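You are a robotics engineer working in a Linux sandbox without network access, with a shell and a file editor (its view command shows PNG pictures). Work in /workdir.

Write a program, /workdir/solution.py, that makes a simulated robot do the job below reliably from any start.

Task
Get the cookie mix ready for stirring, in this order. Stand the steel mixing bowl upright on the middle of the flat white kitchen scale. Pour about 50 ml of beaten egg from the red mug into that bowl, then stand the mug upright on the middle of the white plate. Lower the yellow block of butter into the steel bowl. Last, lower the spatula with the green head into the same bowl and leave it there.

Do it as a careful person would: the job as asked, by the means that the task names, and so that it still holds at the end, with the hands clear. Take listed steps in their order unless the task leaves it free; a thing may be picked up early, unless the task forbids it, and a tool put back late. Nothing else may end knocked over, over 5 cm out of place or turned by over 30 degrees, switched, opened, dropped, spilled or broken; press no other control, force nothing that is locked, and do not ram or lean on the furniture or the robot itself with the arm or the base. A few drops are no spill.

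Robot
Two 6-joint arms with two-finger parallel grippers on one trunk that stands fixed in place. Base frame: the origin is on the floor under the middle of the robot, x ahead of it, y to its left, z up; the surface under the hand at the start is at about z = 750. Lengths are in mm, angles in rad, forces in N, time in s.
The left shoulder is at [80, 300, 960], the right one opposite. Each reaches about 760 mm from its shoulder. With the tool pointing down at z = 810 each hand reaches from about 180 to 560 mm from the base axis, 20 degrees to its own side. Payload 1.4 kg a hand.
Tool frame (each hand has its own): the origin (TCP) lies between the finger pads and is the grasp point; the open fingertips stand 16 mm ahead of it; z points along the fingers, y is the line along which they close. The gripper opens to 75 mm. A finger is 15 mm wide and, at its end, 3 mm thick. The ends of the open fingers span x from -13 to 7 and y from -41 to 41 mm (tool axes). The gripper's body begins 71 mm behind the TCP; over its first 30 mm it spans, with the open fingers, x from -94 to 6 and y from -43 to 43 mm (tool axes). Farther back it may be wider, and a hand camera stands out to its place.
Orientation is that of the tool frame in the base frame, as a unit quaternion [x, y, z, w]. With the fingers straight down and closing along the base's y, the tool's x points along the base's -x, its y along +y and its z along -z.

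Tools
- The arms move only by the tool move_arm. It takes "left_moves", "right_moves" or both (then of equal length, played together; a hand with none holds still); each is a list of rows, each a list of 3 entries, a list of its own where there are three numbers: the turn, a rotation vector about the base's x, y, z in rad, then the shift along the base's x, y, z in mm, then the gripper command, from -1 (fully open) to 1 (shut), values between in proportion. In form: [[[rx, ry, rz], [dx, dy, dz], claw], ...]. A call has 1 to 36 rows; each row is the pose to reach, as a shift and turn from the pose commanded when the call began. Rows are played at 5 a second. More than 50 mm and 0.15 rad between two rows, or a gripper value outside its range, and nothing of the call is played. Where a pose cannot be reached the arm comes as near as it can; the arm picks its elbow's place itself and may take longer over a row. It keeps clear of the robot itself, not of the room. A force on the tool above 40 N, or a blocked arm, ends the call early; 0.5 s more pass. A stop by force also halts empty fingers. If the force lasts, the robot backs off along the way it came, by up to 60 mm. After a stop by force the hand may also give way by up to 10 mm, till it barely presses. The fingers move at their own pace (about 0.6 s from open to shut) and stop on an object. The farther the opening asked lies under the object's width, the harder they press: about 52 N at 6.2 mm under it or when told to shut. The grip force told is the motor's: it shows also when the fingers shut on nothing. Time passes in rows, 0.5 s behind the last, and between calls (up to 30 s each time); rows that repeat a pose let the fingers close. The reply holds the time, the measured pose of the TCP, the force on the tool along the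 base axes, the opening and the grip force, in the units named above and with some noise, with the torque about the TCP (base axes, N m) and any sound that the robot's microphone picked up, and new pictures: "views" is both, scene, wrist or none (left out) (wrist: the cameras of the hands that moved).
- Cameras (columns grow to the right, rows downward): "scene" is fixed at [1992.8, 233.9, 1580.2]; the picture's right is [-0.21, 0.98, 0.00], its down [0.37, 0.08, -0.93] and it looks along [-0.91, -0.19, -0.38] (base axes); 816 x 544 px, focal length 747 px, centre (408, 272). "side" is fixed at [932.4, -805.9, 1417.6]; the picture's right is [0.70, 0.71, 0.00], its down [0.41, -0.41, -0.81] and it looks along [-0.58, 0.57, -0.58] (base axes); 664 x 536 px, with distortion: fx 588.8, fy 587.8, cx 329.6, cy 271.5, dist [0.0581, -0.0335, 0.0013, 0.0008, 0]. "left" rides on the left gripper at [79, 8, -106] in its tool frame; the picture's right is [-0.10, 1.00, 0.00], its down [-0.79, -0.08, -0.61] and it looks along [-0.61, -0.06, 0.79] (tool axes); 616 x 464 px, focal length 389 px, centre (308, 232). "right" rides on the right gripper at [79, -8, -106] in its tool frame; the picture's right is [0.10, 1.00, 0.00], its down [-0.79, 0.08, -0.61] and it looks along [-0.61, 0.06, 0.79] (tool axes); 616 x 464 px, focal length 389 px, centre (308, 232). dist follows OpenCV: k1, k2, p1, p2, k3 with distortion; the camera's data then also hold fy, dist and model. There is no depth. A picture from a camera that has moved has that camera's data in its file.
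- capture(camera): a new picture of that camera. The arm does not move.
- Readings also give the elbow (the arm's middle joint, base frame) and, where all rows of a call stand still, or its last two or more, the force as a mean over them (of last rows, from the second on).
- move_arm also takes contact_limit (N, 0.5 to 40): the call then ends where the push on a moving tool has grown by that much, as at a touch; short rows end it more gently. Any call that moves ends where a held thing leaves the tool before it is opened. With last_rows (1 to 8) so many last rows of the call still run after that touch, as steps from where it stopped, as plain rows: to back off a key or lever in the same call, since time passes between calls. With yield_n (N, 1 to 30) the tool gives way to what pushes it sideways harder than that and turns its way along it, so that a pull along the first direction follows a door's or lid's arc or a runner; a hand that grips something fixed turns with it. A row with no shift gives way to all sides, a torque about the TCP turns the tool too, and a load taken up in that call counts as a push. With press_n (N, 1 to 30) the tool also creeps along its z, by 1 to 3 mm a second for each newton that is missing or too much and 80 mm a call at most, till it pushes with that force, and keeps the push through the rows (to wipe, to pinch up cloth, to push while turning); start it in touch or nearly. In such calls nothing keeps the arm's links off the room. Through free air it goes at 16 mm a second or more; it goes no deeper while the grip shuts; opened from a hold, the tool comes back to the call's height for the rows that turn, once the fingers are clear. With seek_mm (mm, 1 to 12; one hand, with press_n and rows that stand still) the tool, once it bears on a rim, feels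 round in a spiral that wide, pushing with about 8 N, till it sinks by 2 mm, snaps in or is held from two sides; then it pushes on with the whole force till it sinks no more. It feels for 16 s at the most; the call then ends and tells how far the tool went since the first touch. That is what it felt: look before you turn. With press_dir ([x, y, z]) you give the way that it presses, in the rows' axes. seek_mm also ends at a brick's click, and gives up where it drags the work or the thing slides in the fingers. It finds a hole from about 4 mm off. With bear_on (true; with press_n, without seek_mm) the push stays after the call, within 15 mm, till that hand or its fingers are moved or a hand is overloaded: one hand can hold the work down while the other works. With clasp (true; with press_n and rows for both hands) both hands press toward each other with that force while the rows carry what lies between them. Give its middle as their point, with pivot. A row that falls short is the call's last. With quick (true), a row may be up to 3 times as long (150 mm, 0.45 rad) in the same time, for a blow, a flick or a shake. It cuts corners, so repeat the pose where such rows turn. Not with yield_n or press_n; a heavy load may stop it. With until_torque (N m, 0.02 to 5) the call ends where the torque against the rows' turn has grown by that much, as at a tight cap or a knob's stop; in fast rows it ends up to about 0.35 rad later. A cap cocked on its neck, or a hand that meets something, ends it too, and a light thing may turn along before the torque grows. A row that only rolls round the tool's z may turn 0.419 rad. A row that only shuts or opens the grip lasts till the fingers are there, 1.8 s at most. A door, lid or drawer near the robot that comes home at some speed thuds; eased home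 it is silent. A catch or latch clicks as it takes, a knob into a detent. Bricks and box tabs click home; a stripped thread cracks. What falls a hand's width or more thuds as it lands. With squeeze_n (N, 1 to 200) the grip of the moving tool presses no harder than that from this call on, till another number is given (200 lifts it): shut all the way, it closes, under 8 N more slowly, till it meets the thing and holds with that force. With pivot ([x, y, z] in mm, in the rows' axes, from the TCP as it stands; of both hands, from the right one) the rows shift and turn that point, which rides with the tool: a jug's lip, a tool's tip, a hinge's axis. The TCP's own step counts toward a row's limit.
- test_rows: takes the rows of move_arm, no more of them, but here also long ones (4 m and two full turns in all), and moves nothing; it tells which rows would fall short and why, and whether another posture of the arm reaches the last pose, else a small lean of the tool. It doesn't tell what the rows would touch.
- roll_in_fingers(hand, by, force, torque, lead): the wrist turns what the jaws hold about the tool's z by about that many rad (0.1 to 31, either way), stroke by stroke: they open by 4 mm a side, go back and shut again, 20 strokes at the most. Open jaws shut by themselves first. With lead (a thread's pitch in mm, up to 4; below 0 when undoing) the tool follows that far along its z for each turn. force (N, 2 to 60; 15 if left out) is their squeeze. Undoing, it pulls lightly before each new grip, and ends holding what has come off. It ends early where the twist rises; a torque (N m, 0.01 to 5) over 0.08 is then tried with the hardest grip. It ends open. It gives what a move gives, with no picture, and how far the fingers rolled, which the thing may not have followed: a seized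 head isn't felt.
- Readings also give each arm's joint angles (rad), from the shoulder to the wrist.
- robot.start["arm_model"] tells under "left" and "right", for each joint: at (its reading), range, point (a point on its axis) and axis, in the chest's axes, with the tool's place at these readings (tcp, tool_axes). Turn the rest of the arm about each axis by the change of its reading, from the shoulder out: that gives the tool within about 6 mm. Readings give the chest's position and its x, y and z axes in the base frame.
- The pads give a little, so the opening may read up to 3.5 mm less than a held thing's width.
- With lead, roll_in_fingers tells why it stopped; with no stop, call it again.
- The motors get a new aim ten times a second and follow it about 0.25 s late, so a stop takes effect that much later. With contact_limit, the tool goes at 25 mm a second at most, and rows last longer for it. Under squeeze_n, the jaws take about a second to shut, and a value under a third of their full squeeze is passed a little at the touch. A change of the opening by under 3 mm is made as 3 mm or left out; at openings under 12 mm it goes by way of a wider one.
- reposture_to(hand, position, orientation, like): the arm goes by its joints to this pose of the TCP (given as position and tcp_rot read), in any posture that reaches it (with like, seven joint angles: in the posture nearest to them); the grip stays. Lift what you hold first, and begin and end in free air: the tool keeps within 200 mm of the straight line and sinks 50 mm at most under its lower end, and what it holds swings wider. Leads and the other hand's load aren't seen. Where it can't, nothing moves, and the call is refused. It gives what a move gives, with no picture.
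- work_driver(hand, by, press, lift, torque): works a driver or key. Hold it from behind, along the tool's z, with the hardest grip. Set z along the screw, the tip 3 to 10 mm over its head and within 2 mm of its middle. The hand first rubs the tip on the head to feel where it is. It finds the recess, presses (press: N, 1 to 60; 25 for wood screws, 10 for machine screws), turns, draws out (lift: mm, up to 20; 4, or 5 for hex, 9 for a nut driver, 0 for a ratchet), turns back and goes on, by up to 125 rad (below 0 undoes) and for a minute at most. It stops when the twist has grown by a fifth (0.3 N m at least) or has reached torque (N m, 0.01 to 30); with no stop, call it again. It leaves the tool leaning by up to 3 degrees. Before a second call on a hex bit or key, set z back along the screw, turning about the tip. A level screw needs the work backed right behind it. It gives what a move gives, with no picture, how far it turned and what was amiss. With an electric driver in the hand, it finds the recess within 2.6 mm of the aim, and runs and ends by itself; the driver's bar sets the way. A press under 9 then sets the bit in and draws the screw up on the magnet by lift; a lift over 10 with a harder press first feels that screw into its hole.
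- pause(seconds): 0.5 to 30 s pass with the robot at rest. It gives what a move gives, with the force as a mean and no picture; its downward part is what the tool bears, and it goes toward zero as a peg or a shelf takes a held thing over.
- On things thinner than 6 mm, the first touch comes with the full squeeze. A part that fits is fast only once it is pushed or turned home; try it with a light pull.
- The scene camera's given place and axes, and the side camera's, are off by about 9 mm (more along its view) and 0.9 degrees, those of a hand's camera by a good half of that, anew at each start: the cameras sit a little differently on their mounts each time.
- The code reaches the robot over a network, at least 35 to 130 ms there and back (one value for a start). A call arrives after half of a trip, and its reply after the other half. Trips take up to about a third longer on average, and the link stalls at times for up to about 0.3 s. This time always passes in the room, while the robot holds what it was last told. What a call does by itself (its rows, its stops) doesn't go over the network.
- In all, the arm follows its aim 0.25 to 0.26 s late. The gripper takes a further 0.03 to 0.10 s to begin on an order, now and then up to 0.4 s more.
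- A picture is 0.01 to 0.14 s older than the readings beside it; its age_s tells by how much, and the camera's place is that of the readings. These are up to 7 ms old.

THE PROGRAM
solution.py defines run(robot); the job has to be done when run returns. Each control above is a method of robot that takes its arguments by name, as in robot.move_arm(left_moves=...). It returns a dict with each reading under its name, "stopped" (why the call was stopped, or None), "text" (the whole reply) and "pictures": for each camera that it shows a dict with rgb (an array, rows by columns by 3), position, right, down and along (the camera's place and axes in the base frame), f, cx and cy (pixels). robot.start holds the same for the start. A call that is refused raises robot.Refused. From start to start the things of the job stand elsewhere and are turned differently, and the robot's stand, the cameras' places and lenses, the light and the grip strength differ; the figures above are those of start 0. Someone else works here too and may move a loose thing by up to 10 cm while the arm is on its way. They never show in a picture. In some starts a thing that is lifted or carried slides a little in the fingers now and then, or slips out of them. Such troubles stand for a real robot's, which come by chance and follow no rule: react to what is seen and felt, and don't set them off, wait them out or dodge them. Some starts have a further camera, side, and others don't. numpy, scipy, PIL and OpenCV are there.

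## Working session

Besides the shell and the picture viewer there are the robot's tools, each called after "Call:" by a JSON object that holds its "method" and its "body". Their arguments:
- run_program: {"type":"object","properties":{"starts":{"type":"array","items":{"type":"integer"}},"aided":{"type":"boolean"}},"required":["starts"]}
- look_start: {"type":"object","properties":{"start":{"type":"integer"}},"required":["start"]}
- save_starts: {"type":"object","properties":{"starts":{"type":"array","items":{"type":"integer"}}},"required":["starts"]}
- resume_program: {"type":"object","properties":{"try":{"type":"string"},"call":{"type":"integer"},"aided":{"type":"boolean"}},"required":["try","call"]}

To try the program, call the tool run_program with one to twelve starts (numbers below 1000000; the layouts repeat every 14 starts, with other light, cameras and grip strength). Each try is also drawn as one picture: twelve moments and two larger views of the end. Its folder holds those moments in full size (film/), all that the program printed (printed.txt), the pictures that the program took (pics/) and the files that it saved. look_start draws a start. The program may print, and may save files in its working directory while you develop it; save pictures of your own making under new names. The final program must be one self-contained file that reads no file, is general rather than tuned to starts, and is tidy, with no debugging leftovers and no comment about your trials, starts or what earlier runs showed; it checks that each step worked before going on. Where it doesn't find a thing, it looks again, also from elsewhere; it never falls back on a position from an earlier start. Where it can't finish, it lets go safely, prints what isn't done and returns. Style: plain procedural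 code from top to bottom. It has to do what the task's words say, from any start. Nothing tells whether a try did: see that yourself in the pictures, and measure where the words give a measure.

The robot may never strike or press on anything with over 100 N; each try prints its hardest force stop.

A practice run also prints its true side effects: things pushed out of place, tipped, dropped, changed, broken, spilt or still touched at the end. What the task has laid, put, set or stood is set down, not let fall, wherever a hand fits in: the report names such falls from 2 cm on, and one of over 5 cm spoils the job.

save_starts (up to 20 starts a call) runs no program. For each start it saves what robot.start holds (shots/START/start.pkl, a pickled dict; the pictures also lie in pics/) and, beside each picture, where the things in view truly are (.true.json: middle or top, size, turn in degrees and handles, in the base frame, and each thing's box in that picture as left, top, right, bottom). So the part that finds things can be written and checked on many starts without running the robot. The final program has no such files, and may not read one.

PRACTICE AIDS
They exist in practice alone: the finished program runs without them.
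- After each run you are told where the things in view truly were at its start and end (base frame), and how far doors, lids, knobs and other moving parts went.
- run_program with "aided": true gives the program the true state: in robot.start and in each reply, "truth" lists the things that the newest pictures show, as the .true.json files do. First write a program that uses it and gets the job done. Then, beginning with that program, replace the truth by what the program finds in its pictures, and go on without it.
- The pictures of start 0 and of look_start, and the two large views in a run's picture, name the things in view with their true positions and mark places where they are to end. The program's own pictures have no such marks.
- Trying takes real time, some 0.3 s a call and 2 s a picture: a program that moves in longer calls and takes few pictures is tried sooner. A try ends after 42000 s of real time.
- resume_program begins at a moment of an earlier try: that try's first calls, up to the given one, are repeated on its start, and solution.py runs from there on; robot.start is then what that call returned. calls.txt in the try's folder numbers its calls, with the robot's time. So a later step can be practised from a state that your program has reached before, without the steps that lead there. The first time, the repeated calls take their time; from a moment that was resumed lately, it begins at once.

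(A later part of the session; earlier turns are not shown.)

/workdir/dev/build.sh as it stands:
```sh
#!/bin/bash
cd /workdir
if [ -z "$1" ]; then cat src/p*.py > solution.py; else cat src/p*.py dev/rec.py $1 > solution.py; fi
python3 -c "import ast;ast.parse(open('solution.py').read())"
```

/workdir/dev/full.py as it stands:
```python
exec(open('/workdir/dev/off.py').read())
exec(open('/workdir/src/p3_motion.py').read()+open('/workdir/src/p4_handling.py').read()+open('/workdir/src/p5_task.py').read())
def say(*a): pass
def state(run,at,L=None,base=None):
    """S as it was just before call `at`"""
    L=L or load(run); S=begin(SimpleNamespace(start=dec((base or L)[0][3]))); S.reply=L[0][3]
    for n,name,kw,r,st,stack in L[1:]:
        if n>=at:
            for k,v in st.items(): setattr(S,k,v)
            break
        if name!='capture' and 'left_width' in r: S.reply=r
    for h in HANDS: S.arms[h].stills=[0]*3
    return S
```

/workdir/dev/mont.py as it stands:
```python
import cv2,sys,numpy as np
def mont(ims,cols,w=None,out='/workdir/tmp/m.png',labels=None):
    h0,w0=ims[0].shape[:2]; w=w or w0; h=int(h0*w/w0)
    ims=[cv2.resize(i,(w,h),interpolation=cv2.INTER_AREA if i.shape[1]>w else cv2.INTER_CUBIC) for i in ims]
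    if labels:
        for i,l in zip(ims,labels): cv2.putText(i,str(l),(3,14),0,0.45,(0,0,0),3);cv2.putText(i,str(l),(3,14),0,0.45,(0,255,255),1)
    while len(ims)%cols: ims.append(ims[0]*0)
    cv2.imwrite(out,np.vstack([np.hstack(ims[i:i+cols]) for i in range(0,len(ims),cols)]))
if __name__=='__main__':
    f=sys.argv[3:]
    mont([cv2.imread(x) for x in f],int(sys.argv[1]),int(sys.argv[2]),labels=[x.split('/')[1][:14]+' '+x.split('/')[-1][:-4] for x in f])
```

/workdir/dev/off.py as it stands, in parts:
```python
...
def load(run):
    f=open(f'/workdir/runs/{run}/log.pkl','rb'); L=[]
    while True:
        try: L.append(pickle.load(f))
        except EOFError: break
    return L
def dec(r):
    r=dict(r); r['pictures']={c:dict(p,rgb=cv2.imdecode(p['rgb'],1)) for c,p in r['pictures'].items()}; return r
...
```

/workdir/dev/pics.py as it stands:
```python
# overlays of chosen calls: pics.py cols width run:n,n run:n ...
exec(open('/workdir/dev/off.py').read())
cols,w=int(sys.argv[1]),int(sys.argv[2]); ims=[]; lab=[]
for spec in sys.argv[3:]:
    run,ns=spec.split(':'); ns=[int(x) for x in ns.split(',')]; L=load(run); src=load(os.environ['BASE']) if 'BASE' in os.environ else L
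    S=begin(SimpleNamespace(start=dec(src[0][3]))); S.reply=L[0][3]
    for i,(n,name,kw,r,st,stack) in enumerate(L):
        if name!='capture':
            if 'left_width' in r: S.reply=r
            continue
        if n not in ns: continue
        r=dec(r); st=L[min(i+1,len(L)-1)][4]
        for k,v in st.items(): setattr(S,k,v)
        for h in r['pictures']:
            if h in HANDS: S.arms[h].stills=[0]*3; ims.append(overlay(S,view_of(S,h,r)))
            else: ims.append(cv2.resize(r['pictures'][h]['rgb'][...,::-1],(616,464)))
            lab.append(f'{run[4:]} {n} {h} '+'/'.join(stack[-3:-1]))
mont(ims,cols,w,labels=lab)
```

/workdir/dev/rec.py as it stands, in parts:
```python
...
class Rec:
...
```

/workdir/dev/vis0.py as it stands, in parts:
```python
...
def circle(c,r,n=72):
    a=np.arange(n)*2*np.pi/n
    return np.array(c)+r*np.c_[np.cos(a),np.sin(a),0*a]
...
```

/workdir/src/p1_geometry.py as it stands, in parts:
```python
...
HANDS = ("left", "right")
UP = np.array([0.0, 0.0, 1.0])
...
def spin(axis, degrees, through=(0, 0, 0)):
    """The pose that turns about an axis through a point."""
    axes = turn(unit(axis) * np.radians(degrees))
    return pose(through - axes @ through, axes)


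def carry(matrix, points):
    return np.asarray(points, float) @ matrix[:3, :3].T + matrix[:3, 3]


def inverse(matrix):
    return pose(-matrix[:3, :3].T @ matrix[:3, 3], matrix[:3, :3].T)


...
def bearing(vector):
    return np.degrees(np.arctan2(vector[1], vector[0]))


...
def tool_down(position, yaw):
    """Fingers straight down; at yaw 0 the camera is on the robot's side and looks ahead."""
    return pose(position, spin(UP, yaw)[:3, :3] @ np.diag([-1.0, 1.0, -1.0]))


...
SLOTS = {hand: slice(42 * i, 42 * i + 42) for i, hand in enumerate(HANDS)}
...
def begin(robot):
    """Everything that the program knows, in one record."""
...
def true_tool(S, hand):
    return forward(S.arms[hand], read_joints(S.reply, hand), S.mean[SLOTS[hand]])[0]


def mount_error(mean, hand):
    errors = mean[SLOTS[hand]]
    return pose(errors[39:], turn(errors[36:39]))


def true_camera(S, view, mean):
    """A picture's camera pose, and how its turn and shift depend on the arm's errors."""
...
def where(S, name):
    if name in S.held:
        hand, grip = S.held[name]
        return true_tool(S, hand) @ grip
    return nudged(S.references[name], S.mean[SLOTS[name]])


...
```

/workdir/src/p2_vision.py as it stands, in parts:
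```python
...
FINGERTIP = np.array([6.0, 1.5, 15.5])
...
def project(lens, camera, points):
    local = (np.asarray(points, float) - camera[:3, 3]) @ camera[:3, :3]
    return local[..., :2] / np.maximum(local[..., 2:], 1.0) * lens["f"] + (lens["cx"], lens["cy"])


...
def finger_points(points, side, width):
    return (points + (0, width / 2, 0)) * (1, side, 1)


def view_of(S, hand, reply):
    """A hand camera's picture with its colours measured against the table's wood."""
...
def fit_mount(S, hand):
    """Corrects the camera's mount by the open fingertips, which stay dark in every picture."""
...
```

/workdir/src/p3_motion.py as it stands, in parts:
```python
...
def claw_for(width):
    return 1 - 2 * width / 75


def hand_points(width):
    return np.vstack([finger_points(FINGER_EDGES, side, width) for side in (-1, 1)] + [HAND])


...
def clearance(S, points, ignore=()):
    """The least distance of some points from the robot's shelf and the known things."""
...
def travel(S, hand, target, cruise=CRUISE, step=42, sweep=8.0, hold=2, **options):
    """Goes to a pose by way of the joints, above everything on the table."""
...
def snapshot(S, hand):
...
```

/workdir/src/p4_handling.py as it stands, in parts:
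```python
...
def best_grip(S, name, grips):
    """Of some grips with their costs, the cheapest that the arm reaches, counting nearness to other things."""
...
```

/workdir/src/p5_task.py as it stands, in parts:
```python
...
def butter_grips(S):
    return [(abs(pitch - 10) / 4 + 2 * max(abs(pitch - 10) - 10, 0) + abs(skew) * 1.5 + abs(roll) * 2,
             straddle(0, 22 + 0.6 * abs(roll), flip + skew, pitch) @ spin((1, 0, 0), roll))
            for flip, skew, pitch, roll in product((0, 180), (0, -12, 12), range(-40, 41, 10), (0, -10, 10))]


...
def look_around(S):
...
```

```bash
cd /workdir && python3 dev/pics.py 3 520 013_start2:78,87,96,23,30 013_start1:194,197 013_start11:203,206 && cat > tmp/t30.py <<'EOF'
exec(open('/workdir/dev/full.py').read())
for run,at,pre in (('013_start1',199,197),('013_start11',210,206)):
    L=load(run); S=state('',pre+1,L); b=where(S,'bowl'); print(run,'bowl',b[:3,3],'butter',where(S,'butter')[:3,3],bearing(where(S,'butter')[:3,0]))
    g=best_grip(S,'butter',butter_grips(S)); t=where(S,'butter')@g
    S2=state('',at,L)
    for lab,tool in (('plan',t),('actual',true_tool(S2,'left'))):
        P=carry(tool,hand_points(75)); d=[clearance(S,p[None],['butter']) for p in P]; i=np.argmin(d)
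        print(lab,tool[:3,3],'z axis',tool[:3,2],'x',tool[:3,0],'room',round(min(d),1),hand_points(75)[i],'bowl in tool',carry(inverse(tool),b[:3,3]+UP*98))
EOF
python3 tmp/t30.py
```

```text
013_start1 bowl [435.43  45.08 768.03] butter [303.77 195.82 749.85] 5.060260275369001
plan [303.78 195.81 771.85] z axis [ 0.17  0.02 -0.98] x [-0.98 -0.09 -0.17] room 11.9 [-94. -45. -71.] bowl in tool [-132.4  -161.74  -72.34]
actual [315.76 192.7  789.05] z axis [ 0.22 -0.01 -0.98] x [-0.97 -0.11 -0.22] room 11.7 [-94. -45. -71.] bowl in tool [-116.96 -161.57  -47.41]
013_start11 bowl [342.38  -6.49 768.04] butter [306.55 178.64 749.95] 149.9698658350931
plan [306.55 178.65 777.95] z axis [ 0.2  -0.32 -0.93] x [-0.81  0.47 -0.34] room 17.1 [-94. -45. -71.] bowl in tool [-146.33 -147.24  -15.06]
actual [312.45 176.32 780.37] z axis [ 0.22 -0.33 -0.92] x [-0.81  0.46 -0.36] room 12.6 [-77.8 -42.9 -53.6] bowl in tool [-139.15 -148.88  -11.16]
```

View /workdir/tmp/m.png

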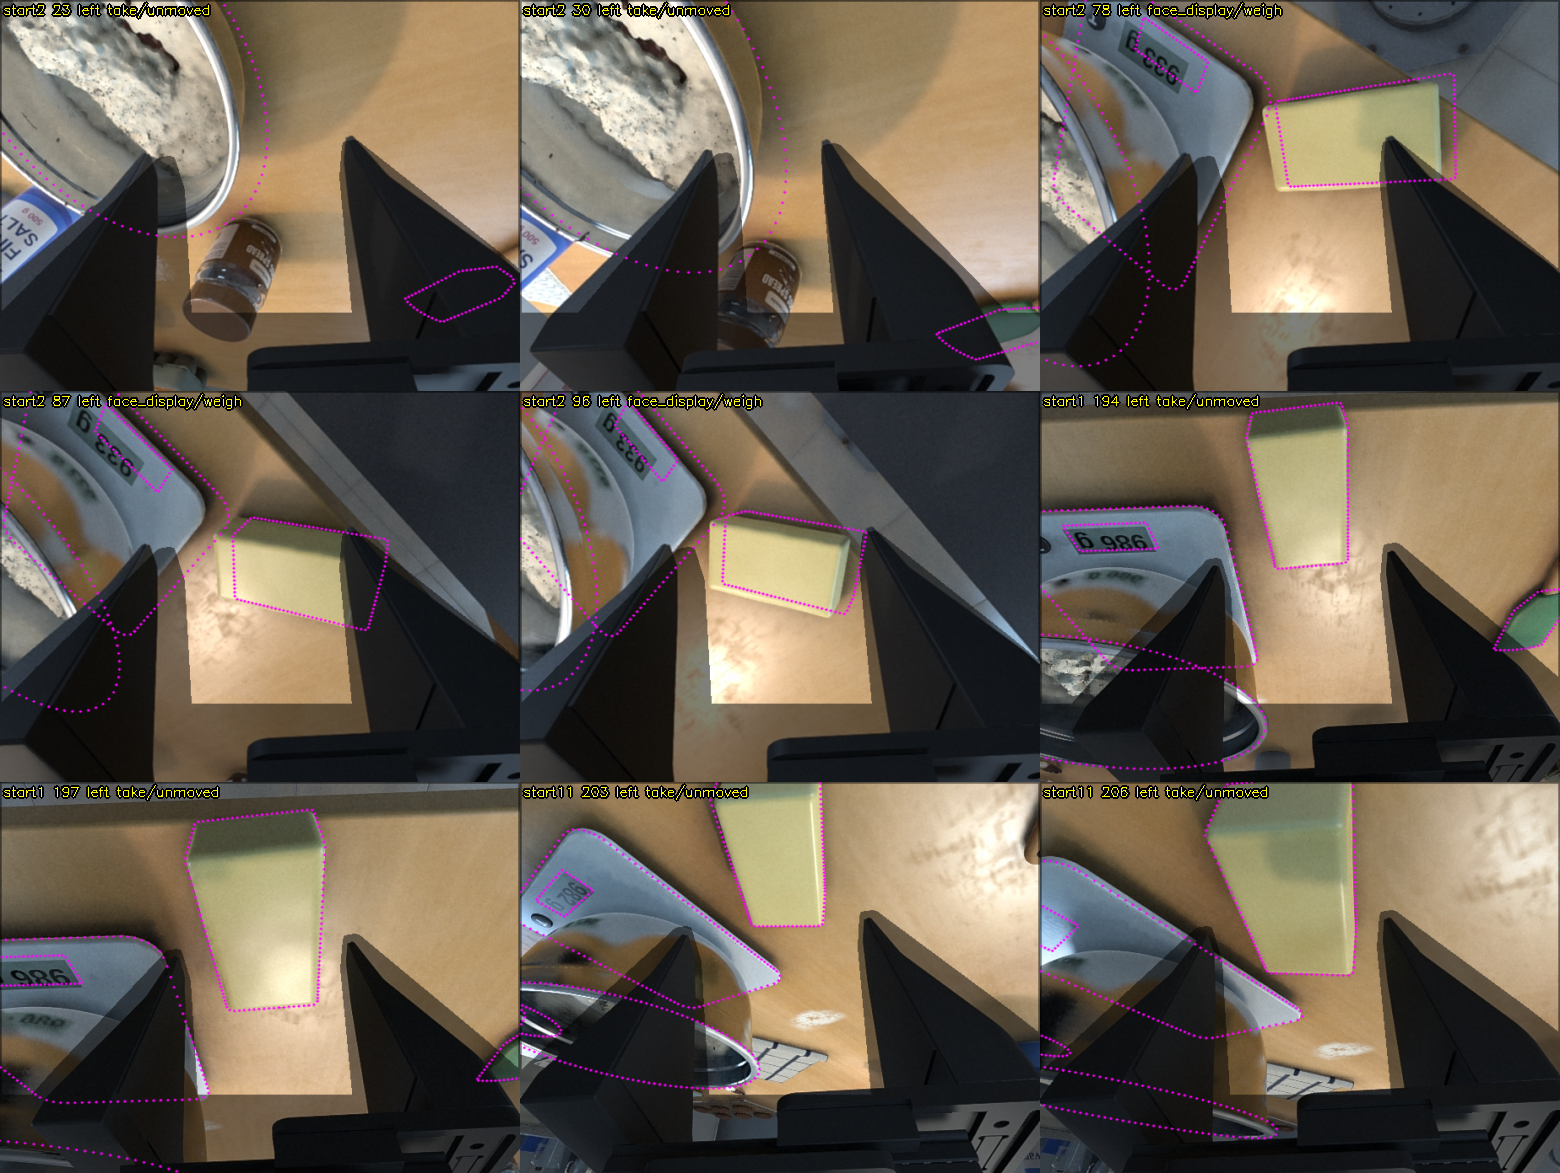

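```bash
cd /workdir && cat > tmp/t31.py <<'EOF'
exec(open('/workdir/dev/off.py').read())
ims=[];lab=[]
for run in ('013_start2','013_start1','013_start0'):
    L=load(run); S=begin(SimpleNamespace(start=dec(L[0][3])))
    for h in HANDS:
        arm=S.arms[h]; arm.stills=[dec(r)['pictures'][h]['rgb'] for n,name,kw,r,st,stack in L[1:30] if h in r.get('pictures',{})][:3]
        fit_mount(S,h); e=S.mean[SLOTS[h]][36:]; print(run,h,np.degrees(e[:3]),e[3:])
        b=np.max(arm.stills,axis=0)[...,::-1].copy(); tips=np.array([finger_points(FINGERTIP,side,75.) for side in (-1,1)])
        for u in project(arm.lens,arm.mount,tips): cv2.circle(b,tuple(u.astype(int).tolist()),3,(0,0,255),-1)
        for u in project(arm.lens,arm.mount@mount_error(S.mean,h),tips): cv2.circle(b,tuple(u.astype(int).tolist()),2,(0,255,0),-1)
        ims.append(b[100:300,120:500]); lab.append(run+h)
mont(ims,4,380,labels=lab)
EOF
python3 tmp/t31.py
cat > tmp/body.py <<'EOF'
def run(robot):
    S = begin(Rec(robot))
    look_around(S)
    travel(S, 'left', tool_down((380, 90, 950), -90 + 60))
    cam = tool_down((330, -150, 960), 90) @ spin((0, 1, 0), -45)
    travel(S, 'right', cam); snapshot(S, 'right')
    for yaw in (-90, 0, 70):
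        travel(S, 'left', tool_down((380, 130, 950), yaw)); snapshot(S, 'right'); S.robot.capture(camera='left')
    S.arms['left'].claw = claw_for(30); travel(S, 'left', tool_down((380, 130, 950), -90)); snapshot(S, 'right'); S.robot.capture(camera='left')
EOF
dev/build.sh tmp/body.py
```

```text
013_start2 left [0. 0. 0.] [0. 0. 0.]
013_start2 right [ 0.01 -0.   -0.01] [ 0.6  -1.54 11.9 ]
013_start1 left [ 0.15 -0.03  0.06] [-0.56 -3.46 -2.25]
013_start1 right [ 0.02 -0.08  0.11] [-1.44 -0.84  2.15]
013_start0 left [ 0.06  0.08 -0.06] [ 1.69 -1.6   0.15]
013_start0 right [ 0.01 -0.01  0.08] [ 0.25 -1.2   7.18]
```

View /workdir/tmp/m.png

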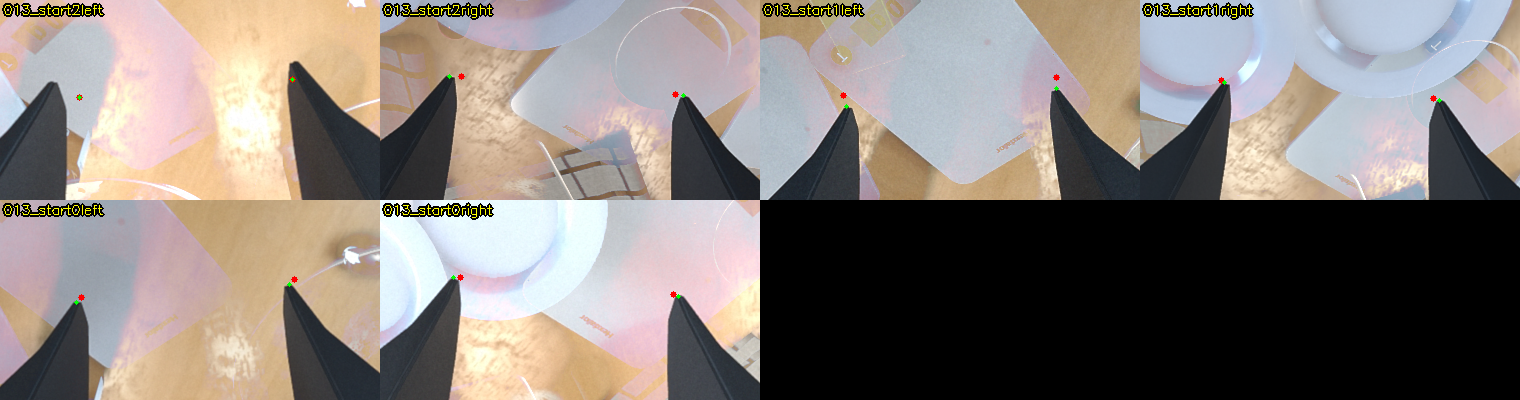

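Call:
{"method": "run_program", "body": {"starts": [5], "aided": true}}

```text
start 5: the program ran to its end; ended at 57 s after 35 calls; force stops 0; side effects: none; picture: runs/014_start5/film.png
truly, at the start (base frame, mm): steel mixing bowl middle [570.0, 250.0, 801.0], turned -90.0 degrees; kitchen scale pan top [398.0, 100.0, 768.0], turned -90.0 degrees; mug middle [332.0, -65.0, 797.0], turned -150.0 degrees; side plate middle [330.0, -397.0, 761.0], turned -142.0 degrees; butter middle [316.0, 302.0, 768.0], turned 106.0 degrees; silicone spatula middle [345.0, 439.0, 756.0], turned -7.0 degrees; kitchen scale middle [380.0, 100.0, 759.0], turned -90.0 degrees; lid middle [570.0, 470.0, 853.0], turned -80.0 degrees; choc spread jar middle [570.0, 470.0, 805.0], turned -80.0 degrees; kitchen scale tare button middle [294.0, 45.0, 769.0], slid to -0.0 (shut 0.0, open 2.0); wooden spoon middle [680.0, -375.0, 758.0], turned 2.0 degrees; checked tea towel middle [679.0, -107.0, 752.0], its own corners [[620.0, -295.0, 751.0], [619.0, -294.0, 753.0], [874.0, -135.0, 753.0], [875.0, -136.0, 751.0]], 51% lying open; salt drum lid middle [814.0, 355.0, 928.0], turned -65.0 degrees; salt drum middle [814.0, 355.0, 840.0], turned -65.0 degrees; baking tray middle [700.0, -565.0, 759.0], turned 0.0 degrees; teaspoon middle [350.0, 750.0, 757.0], turned -90.0 degrees
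truly, at the end (base frame, mm): steel mixing bowl middle [570.0, 250.0, 801.0], turned -90.0 degrees; kitchen scale pan top [398.0, 100.0, 768.0], turned -90.0 degrees; mug middle [332.0, -65.0, 797.0], turned -150.0 degrees; side plate middle [330.0, -397.0, 761.0], turned -142.0 degrees; butter middle [316.0, 302.0, 768.0], turned 106.0 degrees; silicone spatula middle [345.0, 439.0, 756.0], turned -7.0 degrees; kitchen scale middle [380.0, 100.0, 759.0], turned -90.0 degrees; kitchen scale tare button middle [294.0, 45.0, 769.0], slid to -0.0 (shut 0.0, open 2.0); lid middle [570.0, 470.0, 853.0], turned -80.0 degrees; checked tea towel middle [679.0, -107.0, 752.0], its own corners [[620.0, -295.0, 751.0], [619.0, -294.0, 753.0], [874.0, -135.0, 753.0], [875.0, -136.0, 751.0]], 51% lying open; choc spread jar middle [570.0, 470.0, 805.0], turned -80.0 degrees
truly, parts that move: kitchen scale tare button slides from 0 (shut) to 2 (open) mm: -0 at the start, -0 to -0 on the way, -0 at the end
```

```bash
cd /workdir && cat > tmp/t32.py <<'EOF'
exec(open('/workdir/dev/off.py').read())
MOUNT_SPREAD=np.r_[np.radians([0.4]*3),[8,8,20]]
E=[]
for f in sorted(glob.glob('shots/*/start.pkl')):
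    st=pickle.load(open(f,'rb')); S=begin(SimpleNamespace(start=st))
    for h in HANDS:
        S.arms[h].stills=[st['pictures'][h]['rgb']]; fit_mount(S,h); E.append(S.mean[SLOTS[h]][39:].copy())
E=np.array(E); ok=np.abs(E).sum(1)>0; print(ok.sum(),len(E)); E=E[ok]
print('median',np.median(E,0),'robust sd',1.48*np.median(np.abs(E-np.median(E,0)),0),'sd',E.std(0)); print(np.sort(E[:,2]).round()); print(np.sort(np.abs(E[:,:2]).ravel())[-10:])
EOF
python3 tmp/t32.py
cat > tmp/t33.py <<'EOF'
exec(open('/workdir/dev/full.py').read())
L=load('014_start5'); ims=[]
for n,name,kw,r,st,stack in L:
    if name=='capture' and n>22 and 'right' in r['pictures']:
        S=state('',n,L); v=view_of(S,'right',dec(r)); cam=true_camera(S,v,S.mean)[0]; k=2
        im=cv2.resize(np.clip((v.lens['rgb'][...,::-1]/255.)**0.5*255,0,255).astype(np.uint8),None,fx=k,fy=k,interpolation=cv2.INTER_CUBIC)
        t=true_tool(S,'left'); w=S.reply['left_width']
        for u in project(v.lens,cam,carry(t,hand_points(w))): cv2.circle(im,(int(u[0]*k),int(u[1]*k)),3,(0,0,255),-1)
        c=(project(v.lens,cam,carry(t,(-20,0,-60)))*k).astype(int); x0=int(np.clip(c[0]-300,0,632)); y0=int(np.clip(c[1]-300,0,328)); ims.append(im[y0:y0+600,x0:x0+600])
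mont(ims[-4:],2,640,labels=['']*4)
EOF
python3 tmp/t33.py && echo ok
```

```text
58 68
median [0.45 0.08 1.58] robust sd [2.95 3.07 5.71] sd [3.59 3.19 9.64]
[-13.  -9.  -8.  -6.  -6.  -5.  -4.  -3.  -3.  -2.  -2.  -2.  -2.  -2.  -1.  -1.  -0.  -0.  -0.   0.   0.   0.   0.   1.   1.   1.   1.   2.   2.   2.   3.   3.   4.   4.   4.
   4.   5.   5.   5.   6.   6.   7.   8.   8.   8.   9.   9.  10.  10.  11.  11.  14.  14.  18.  21.  25.  27.  49.]
[ 5.67  6.11  6.9   6.95  7.01  7.65  8.11  8.92  8.99 10.65]
ok
```

View /workdir/tmp/m.png

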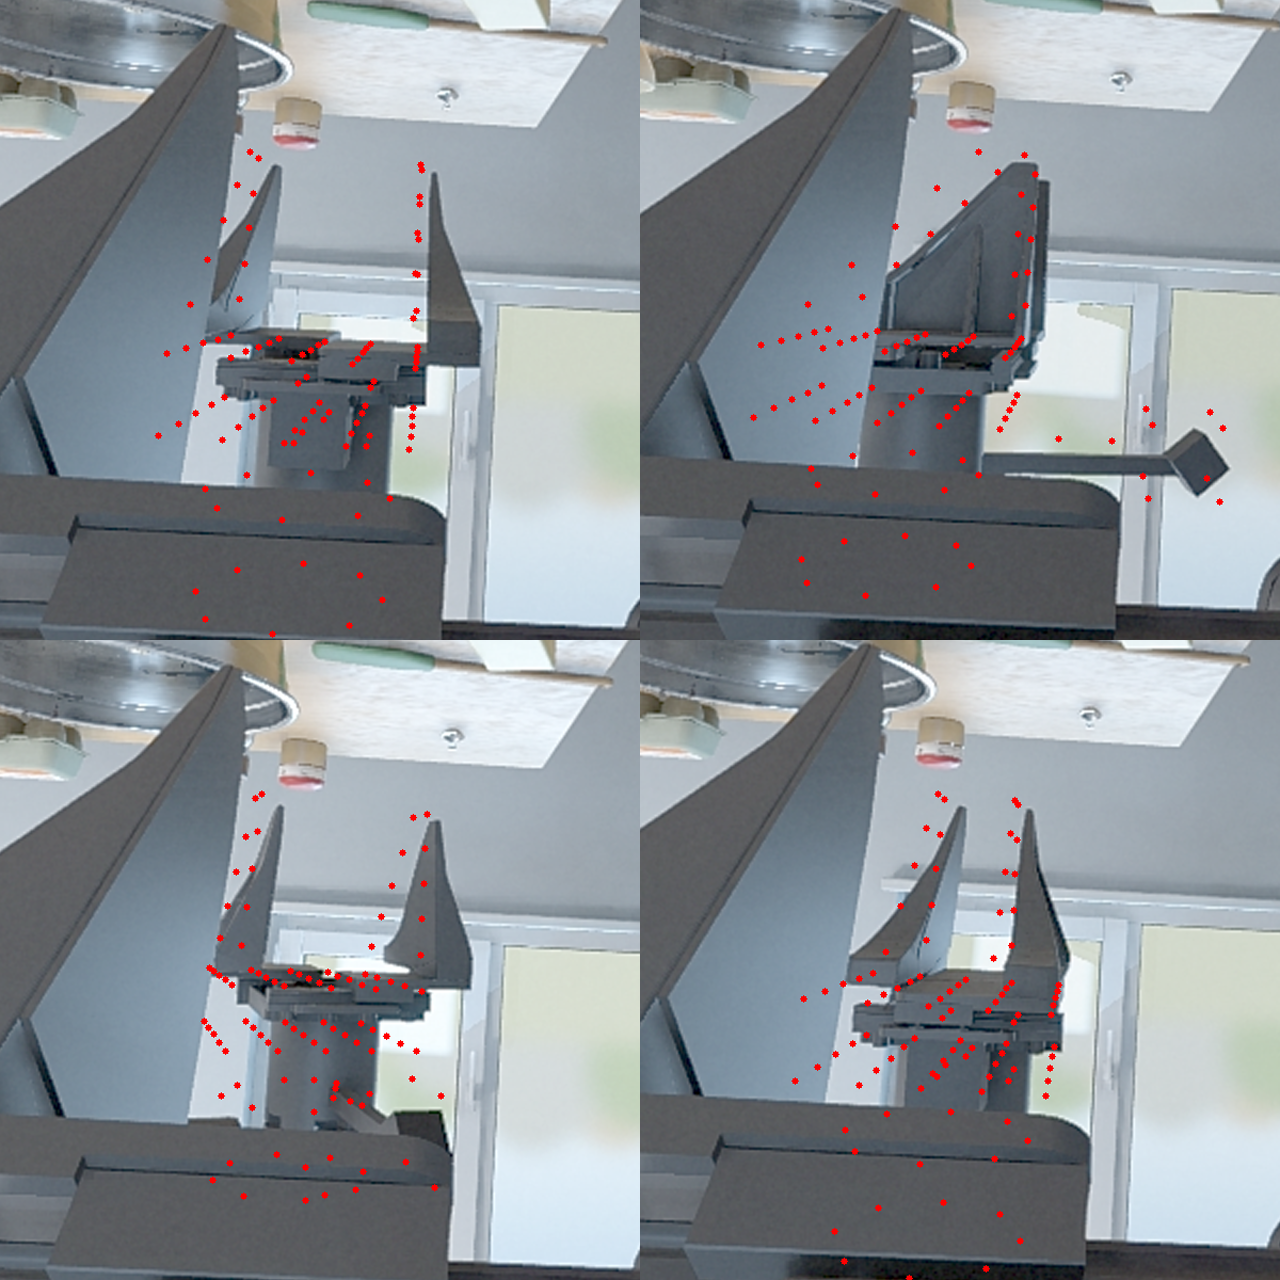

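```bash
cd /workdir && ls && wc -l src/*.py && cat src/p1_geometry.py
```

```text
dev
out.txt
pics
runs
shots
show_truth.py
solution.py
src
start0
tmp
  286 src/p1_geometry.py
  326 src/p2_vision.py
  253 src/p3_motion.py
  156 src/p4_handling.py
  377 src/p5_task.py
 1398 total
"""Gets the cookie mix ready: bowl onto the scale, egg in, mug onto the plate, butter in, spatula in.

Lengths are in mm. A pose is a 4 x 4 matrix in the base frame. The arms are not quite where they
read, so one Kalman filter holds both the arms' errors and the things' poses, and every picture of
a hand camera refines it by fitting the things' outlines. The egg is weighed on the scale's display.
"""
from itertools import islice, product
from types import SimpleNamespace

import cv2
import numpy as np
from scipy.spatial import ConvexHull
from scipy.spatial.transform import Rotation

TABLE = 750.0
HANDS = ("left", "right")
UP = np.array([0.0, 0.0, 1.0])
JOINTS = [0, 1, 3, 4, 5, 6]


class GiveUp(Exception):
    """A step cannot be finished."""


class Slipped(Exception):
    """A held thing has left the fingers."""


# ---------------------------------------------------------------- geometry

def turn(vector):
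    return cv2.Rodrigues(np.asarray(vector, float))[0]


def turn_vector(matrix):
    return Rotation.from_matrix(matrix[:3, :3]).as_rotvec()


def pose(position=(0, 0, 0), axes=np.eye(3)):
    matrix = np.eye(4)
    matrix[:3, :3], matrix[:3, 3] = axes, position
    return matrix


def spin(axis, degrees, through=(0, 0, 0)):
    """The pose that turns about an axis through a point."""
    axes = turn(unit(axis) * np.radians(degrees))
    return pose(through - axes @ through, axes)


def carry(matrix, points):
    return np.asarray(points, float) @ matrix[:3, :3].T + matrix[:3, 3]


def inverse(matrix):
    return pose(-matrix[:3, :3].T @ matrix[:3, 3], matrix[:3, :3].T)


def unit(vector):
    return np.asarray(vector, float) / (np.linalg.norm(vector, axis=-1, keepdims=True) + 1e-12)


def heading(degrees):
    return np.array([np.cos(np.radians(degrees)), np.sin(np.radians(degrees)), 0.0])


def bearing(vector):
    return np.degrees(np.arctan2(vector[1], vector[0]))


def wrapped(degrees):
    return (degrees + 180) % 360 - 180


def gap(a, b):
    """Distance of two poses as seen from above."""
    return np.linalg.norm(a[:2, 3] - b[:2, 3])


def lean(matrix):
    return np.degrees(np.arccos(np.clip(matrix[2, 2], -1, 1)))


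def tool_down(position, yaw):
    """Fingers straight down; at yaw 0 the camera is on the robot's side and looks ahead."""
    return pose(position, spin(UP, yaw)[:3, :3] @ np.diag([-1.0, 1.0, -1.0]))


def squared_up(axes):
    u, _, vt = np.linalg.svd(np.asarray(axes, float))
    return u @ vt


def ramp(values, low, high):
    return np.clip((values - low) / (high - low), 0, 1)


# ---------------------------------------------------------------- the things' shapes
# Each thing's own frame stands on the table under its middle. x points from the scale's display to
# its pan, to the mug's handle, along the butter, and from the spatula's handle to its head, whose
# middle is its origin.

def ring(radius, z, x=0.0, y=0.0, count=48):
    return np.array([radius * heading(a) + (x, y, z) for a in np.arange(count) * 360 / count])


def slab(half_x, half_y, corner, z, x=0.0):
    return np.vstack([ring(corner, z, x + i * (half_x - corner), j * (half_y - corner), 16)
                      for i in (-1, 1) for j in (-1, 1)])


def mirrored(points):
    return np.array([(x, side * y, z) for x, y, z in points for side in (-1, 1)], float)


PAN = np.array([18.0, 0.0, 18.0])
DISPLAY = np.array([-86.0, 0.0, 18.0])
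PLATE_FLOOR = 5.0
BOWL_RADIUS, BOWL_HEIGHT = 117.0, 101.0
MUG_RADIUS, MUG_HEIGHT = 39.0, 95.0
MUG_HANDLE = np.array([(50, 0, 79), (60, 0, 79), (69, 0, 72), (72, 0, 60), (70, 0, 46), (62, 0, 34)], float)
BUTTER = np.array([100.0, 55.0, 36.0])
SPATULA_END, SPATULA_TIP = -215.0, 51.0

# An outline is the silhouette of some points, with the channel that drops across it going outward.
OUTLINES = {
    "scale": [(slab(110, 85, 19, 17.3), "blue"), (slab(12, 30, 0.5, 18, DISPLAY[0]), "dark")],
    "plate": [(ring(100, 21), "blue")],
    "bowl": [(np.vstack([ring(114 + 3 * np.cos(a), 98 + 3 * np.sin(a)) for a in np.arange(8) * np.pi / 4]), "steel")],
    "mug": [(ring(37.8, 95), "green"), (np.vstack([ring(39.5, 93.5), ring(37.3, 6), ring(35, 1)]), "red")],
    "butter": [(np.vstack([slab(49.7, 27.2, 2, 2), slab(49.7, 27.2, 2, 33.5), slab(48, 25.5, 2, 36)]), "yellow")],
    "spatula": [(mirrored([(-54, 10, 3), (-54, 10, 10), (-52, 13, 6), (-28, 26.5, 5), (46, 27, 5),
                           (48.5, 22, 5), (50.5, 13, 5), (51.5, 4, 5)]), "green")],
}
THINGS = list(OUTLINES)

# Points round the things that are carried.
BODIES = {
    "bowl": np.vstack([ring(r, z, count=24) for r, z in ((58, 0), (76, 10), (91, 25), (103, 50), (117, 95), (117, 101))]),
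    "mug": np.vstack([ring(40, 0, count=24), ring(40, 95, count=24), MUG_HANDLE + (5, 0, 0)]),
    "butter": OUTLINES["butter"][0][0],
    "spatula": np.vstack([OUTLINES["spatula"][0][0], mirrored([(x, 9, 6) for x in np.linspace(SPATULA_END, -60, 9)])]),
}

# For the search from above: height of the telling face, its outline, its colour, the yaws to try.
FACES = {
    "scale": (18, slab(110, 85, 19, 0), "white", range(0, 180, 10)),
    "plate": (21, ring(100, 0), "white", [0]),
    "bowl": (99, ring(117, 0), "steel", [0]),
    "mug": (95, ring(37.8, 0), "green", [0]),
    "butter": (26, slab(51, 30, 3, 0), "yellow", range(0, 180, 15)),
    "spatula": (6, OUTLINES["spatula"][0][0], "green", range(0, 360, 15)),
}


# ---------------------------------------------------------------- the arms and the filter
# An arm's errors: a small turn and shift of the link before each joint, and of the camera's mount.
# A thing's entries: a turn and a shift from its reference pose, both along the base axes.

LINK_TILT = np.radians([0.9, 0.2, 0.15, 0.1, 0.15, 0.1])
JOINT_OFFSET = np.radians([0.6, 0.7, 0.3, 3.0, 1.3, 1.8])
LINK_SHIFT = [9.0, 2.3, 0.5, 0.5, 0.5, 2.0]
MOUNT_SPREAD = np.r_[np.radians([0.4] * 3), [3.2] * 3]
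PICTURE_SPREAD = np.r_[np.radians([0.2] * 3), [1.2] * 3]
RESTING_SPREAD = np.array([0.002, 0.002, 0.5, 60.0, 60.0, 0.5])
SLOTS = {hand: slice(42 * i, 42 * i + 42) for i, hand in enumerate(HANDS)}
SLOTS.update({name: slice(84 + 6 * i, 90 + 6 * i) for i, name in enumerate(THINGS)})


def arm_of(start, hand):
    told, picture = start["arm_model"][hand], start["pictures"][hand]
    chest = pose(start["chest position"], squared_up(np.transpose(start["chest axes"])))
    return SimpleNamespace(
        at=np.array(told["at"])[JOINTS], limits=np.array(told["range"])[JOINTS],
        points=carry(chest, np.array(told["point"])[JOINTS]),
        axes=unit(np.array(told["axis"])[JOINTS] @ chest[:3, :3].T),
        tool=chest @ pose(told["tcp"], squared_up(np.transpose(told["tool_axes"]))),
        mount=inverse(read_tool(start, hand)) @ read_camera(picture), lens=picture, stills=[],
        claw=-1.0, gripped=0.0, command=read_tool(start, hand), load=None, borne=None)


def begin(robot):
    """Everything that the program knows, in one record."""
    arms = {hand: arm_of(robot.start, hand) for hand in HANDS}
    size = SLOTS[THINGS[-1]].stop
    cover = np.eye(size)
    for hand, arm in arms.items():
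        block = np.diag(np.r_[np.c_[np.repeat(LINK_TILT, 3).reshape(6, 3), np.repeat(LINK_SHIFT, 3).reshape(6, 3)].ravel(),
                              MOUNT_SPREAD] ** 2)
        for j, axis in enumerate(arm.axes):
            block[6 * j:6 * j + 3, 6 * j:6 * j + 3] += np.outer(axis, axis) * JOINT_OFFSET[j] ** 2
        cover[SLOTS[hand], SLOTS[hand]], arm.drift = block, 0.002 * block
    return SimpleNamespace(robot=robot, reply=robot.start, arms=arms, mean=np.zeros(size), cover=cover,
                           references={}, held={}, supports=dict.fromkeys(THINGS, 0.0), sources={}, wood={},
                           handle_score=0.0, unseen=None, tare=None, poured=0, butter_spots=None)


def read_tool(reply, hand):
    return pose(reply[hand + "_position"], Rotation.from_quat(reply[hand + "_tcp_rot"]).as_matrix())


def read_camera(picture):
    return pose(picture["position"], squared_up(np.c_[picture["right"], picture["down"], picture["along"]]))


def read_joints(reply, hand):
    return np.array(reply[hand + "_joint angles"])[JOINTS]


def forward(arm, joints, errors=None):
    """The tool's pose, and for each joint its point, its axis and the axes of the link before it."""
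    chain, links = np.eye(4), []
    for j, (point, axis) in enumerate(zip(arm.points, arm.axes)):
        if errors is not None:
            tilt = turn(errors[6 * j:6 * j + 3])
            chain = chain @ pose(point - tilt @ point + errors[6 * j + 3:6 * j + 6], tilt)
        links.append((carry(chain, point), chain[:3, :3] @ axis, chain[:3, :3]))
        axes = turn(axis * (joints[j] - arm.at[j]))
        chain = chain @ pose(point - axes @ point, axes)
    return chain @ arm.tool, links


def solve_joints(S, hand, target, guess=None):
    """Joint readings that bring the true tool to a pose, and the room left to the limits (rad)."""
    arm = S.arms[hand]
    joints = arm.at.copy() if guess is None else guess.copy()
    for _ in range(30):
        tool, links = forward(arm, joints, S.mean[SLOTS[hand]])
        miss = np.r_[target[:3, 3] - tool[:3, 3], 200 * turn_vector(target[:3, :3] @ tool[:3, :3].T)]
        if np.abs(miss).max() < 0.1:
            return joints, np.minimum(joints - arm.limits[:, 0], arm.limits[:, 1] - joints).min()
        points, axes = np.array([link[0] for link in links]), np.array([link[1] for link in links])
        slope = np.c_[np.cross(axes, tool[:3, 3] - points), 200 * axes].T
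        step = np.linalg.solve(slope.T @ slope + 50 * np.eye(6), slope.T @ miss)
        joints = np.clip(joints + step * min(1, 0.6 / np.abs(step).max()), *arm.limits.T)
    return joints, -np.linalg.norm(miss) / 200


def true_tool(S, hand):
    return forward(S.arms[hand], read_joints(S.reply, hand), S.mean[SLOTS[hand]])[0]


def mount_error(mean, hand):
    errors = mean[SLOTS[hand]]
    return pose(errors[39:], turn(errors[36:39]))


def true_camera(S, view, mean):
    """A picture's camera pose, and how its turn and shift depend on the arm's errors."""
    arm = S.arms[view.hand]
    tool, links = forward(arm, view.joints, mean[SLOTS[view.hand]])
    camera = tool @ view.mount @ mount_error(mean, view.hand)
    slope = []
    for point, _, axes in links + [(camera[:3, 3], None, camera[:3, :3])]:
        slope += [np.c_[axes.T, np.cross(axes.T, camera[:3, 3] - point)], np.c_[np.zeros((3, 3)), axes.T]]
    return camera, np.vstack(slope).T


def nudged(matrix, change):
    return pose(matrix[:3, 3] + change[3:], turn(change[:3]) @ matrix[:3, :3])


def where(S, name):
    if name in S.held:
        hand, grip = S.held[name]
        return true_tool(S, hand) @ grip
    return nudged(S.references[name], S.mean[SLOTS[name]])


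def forgetting(S, name, spread):
    """The filter's mean and covariance without what it knew of a thing."""
    mean, cover, slot = S.mean.copy(), S.cover.copy(), SLOTS[name]
    mean[slot], cover[slot, :], cover[:, slot] = 0, 0, 0
    cover[slot, slot] = np.diag(spread ** 2)
    return mean, cover


def assume(S, name, matrix):
    S.mean, S.cover = forgetting(S, name, RESTING_SPREAD)
    S.references[name] = matrix


def standing(position, yaw, height=0.0):
    return pose((position[0], position[1], TABLE + height), spin(UP, yaw)[:3, :3])
```

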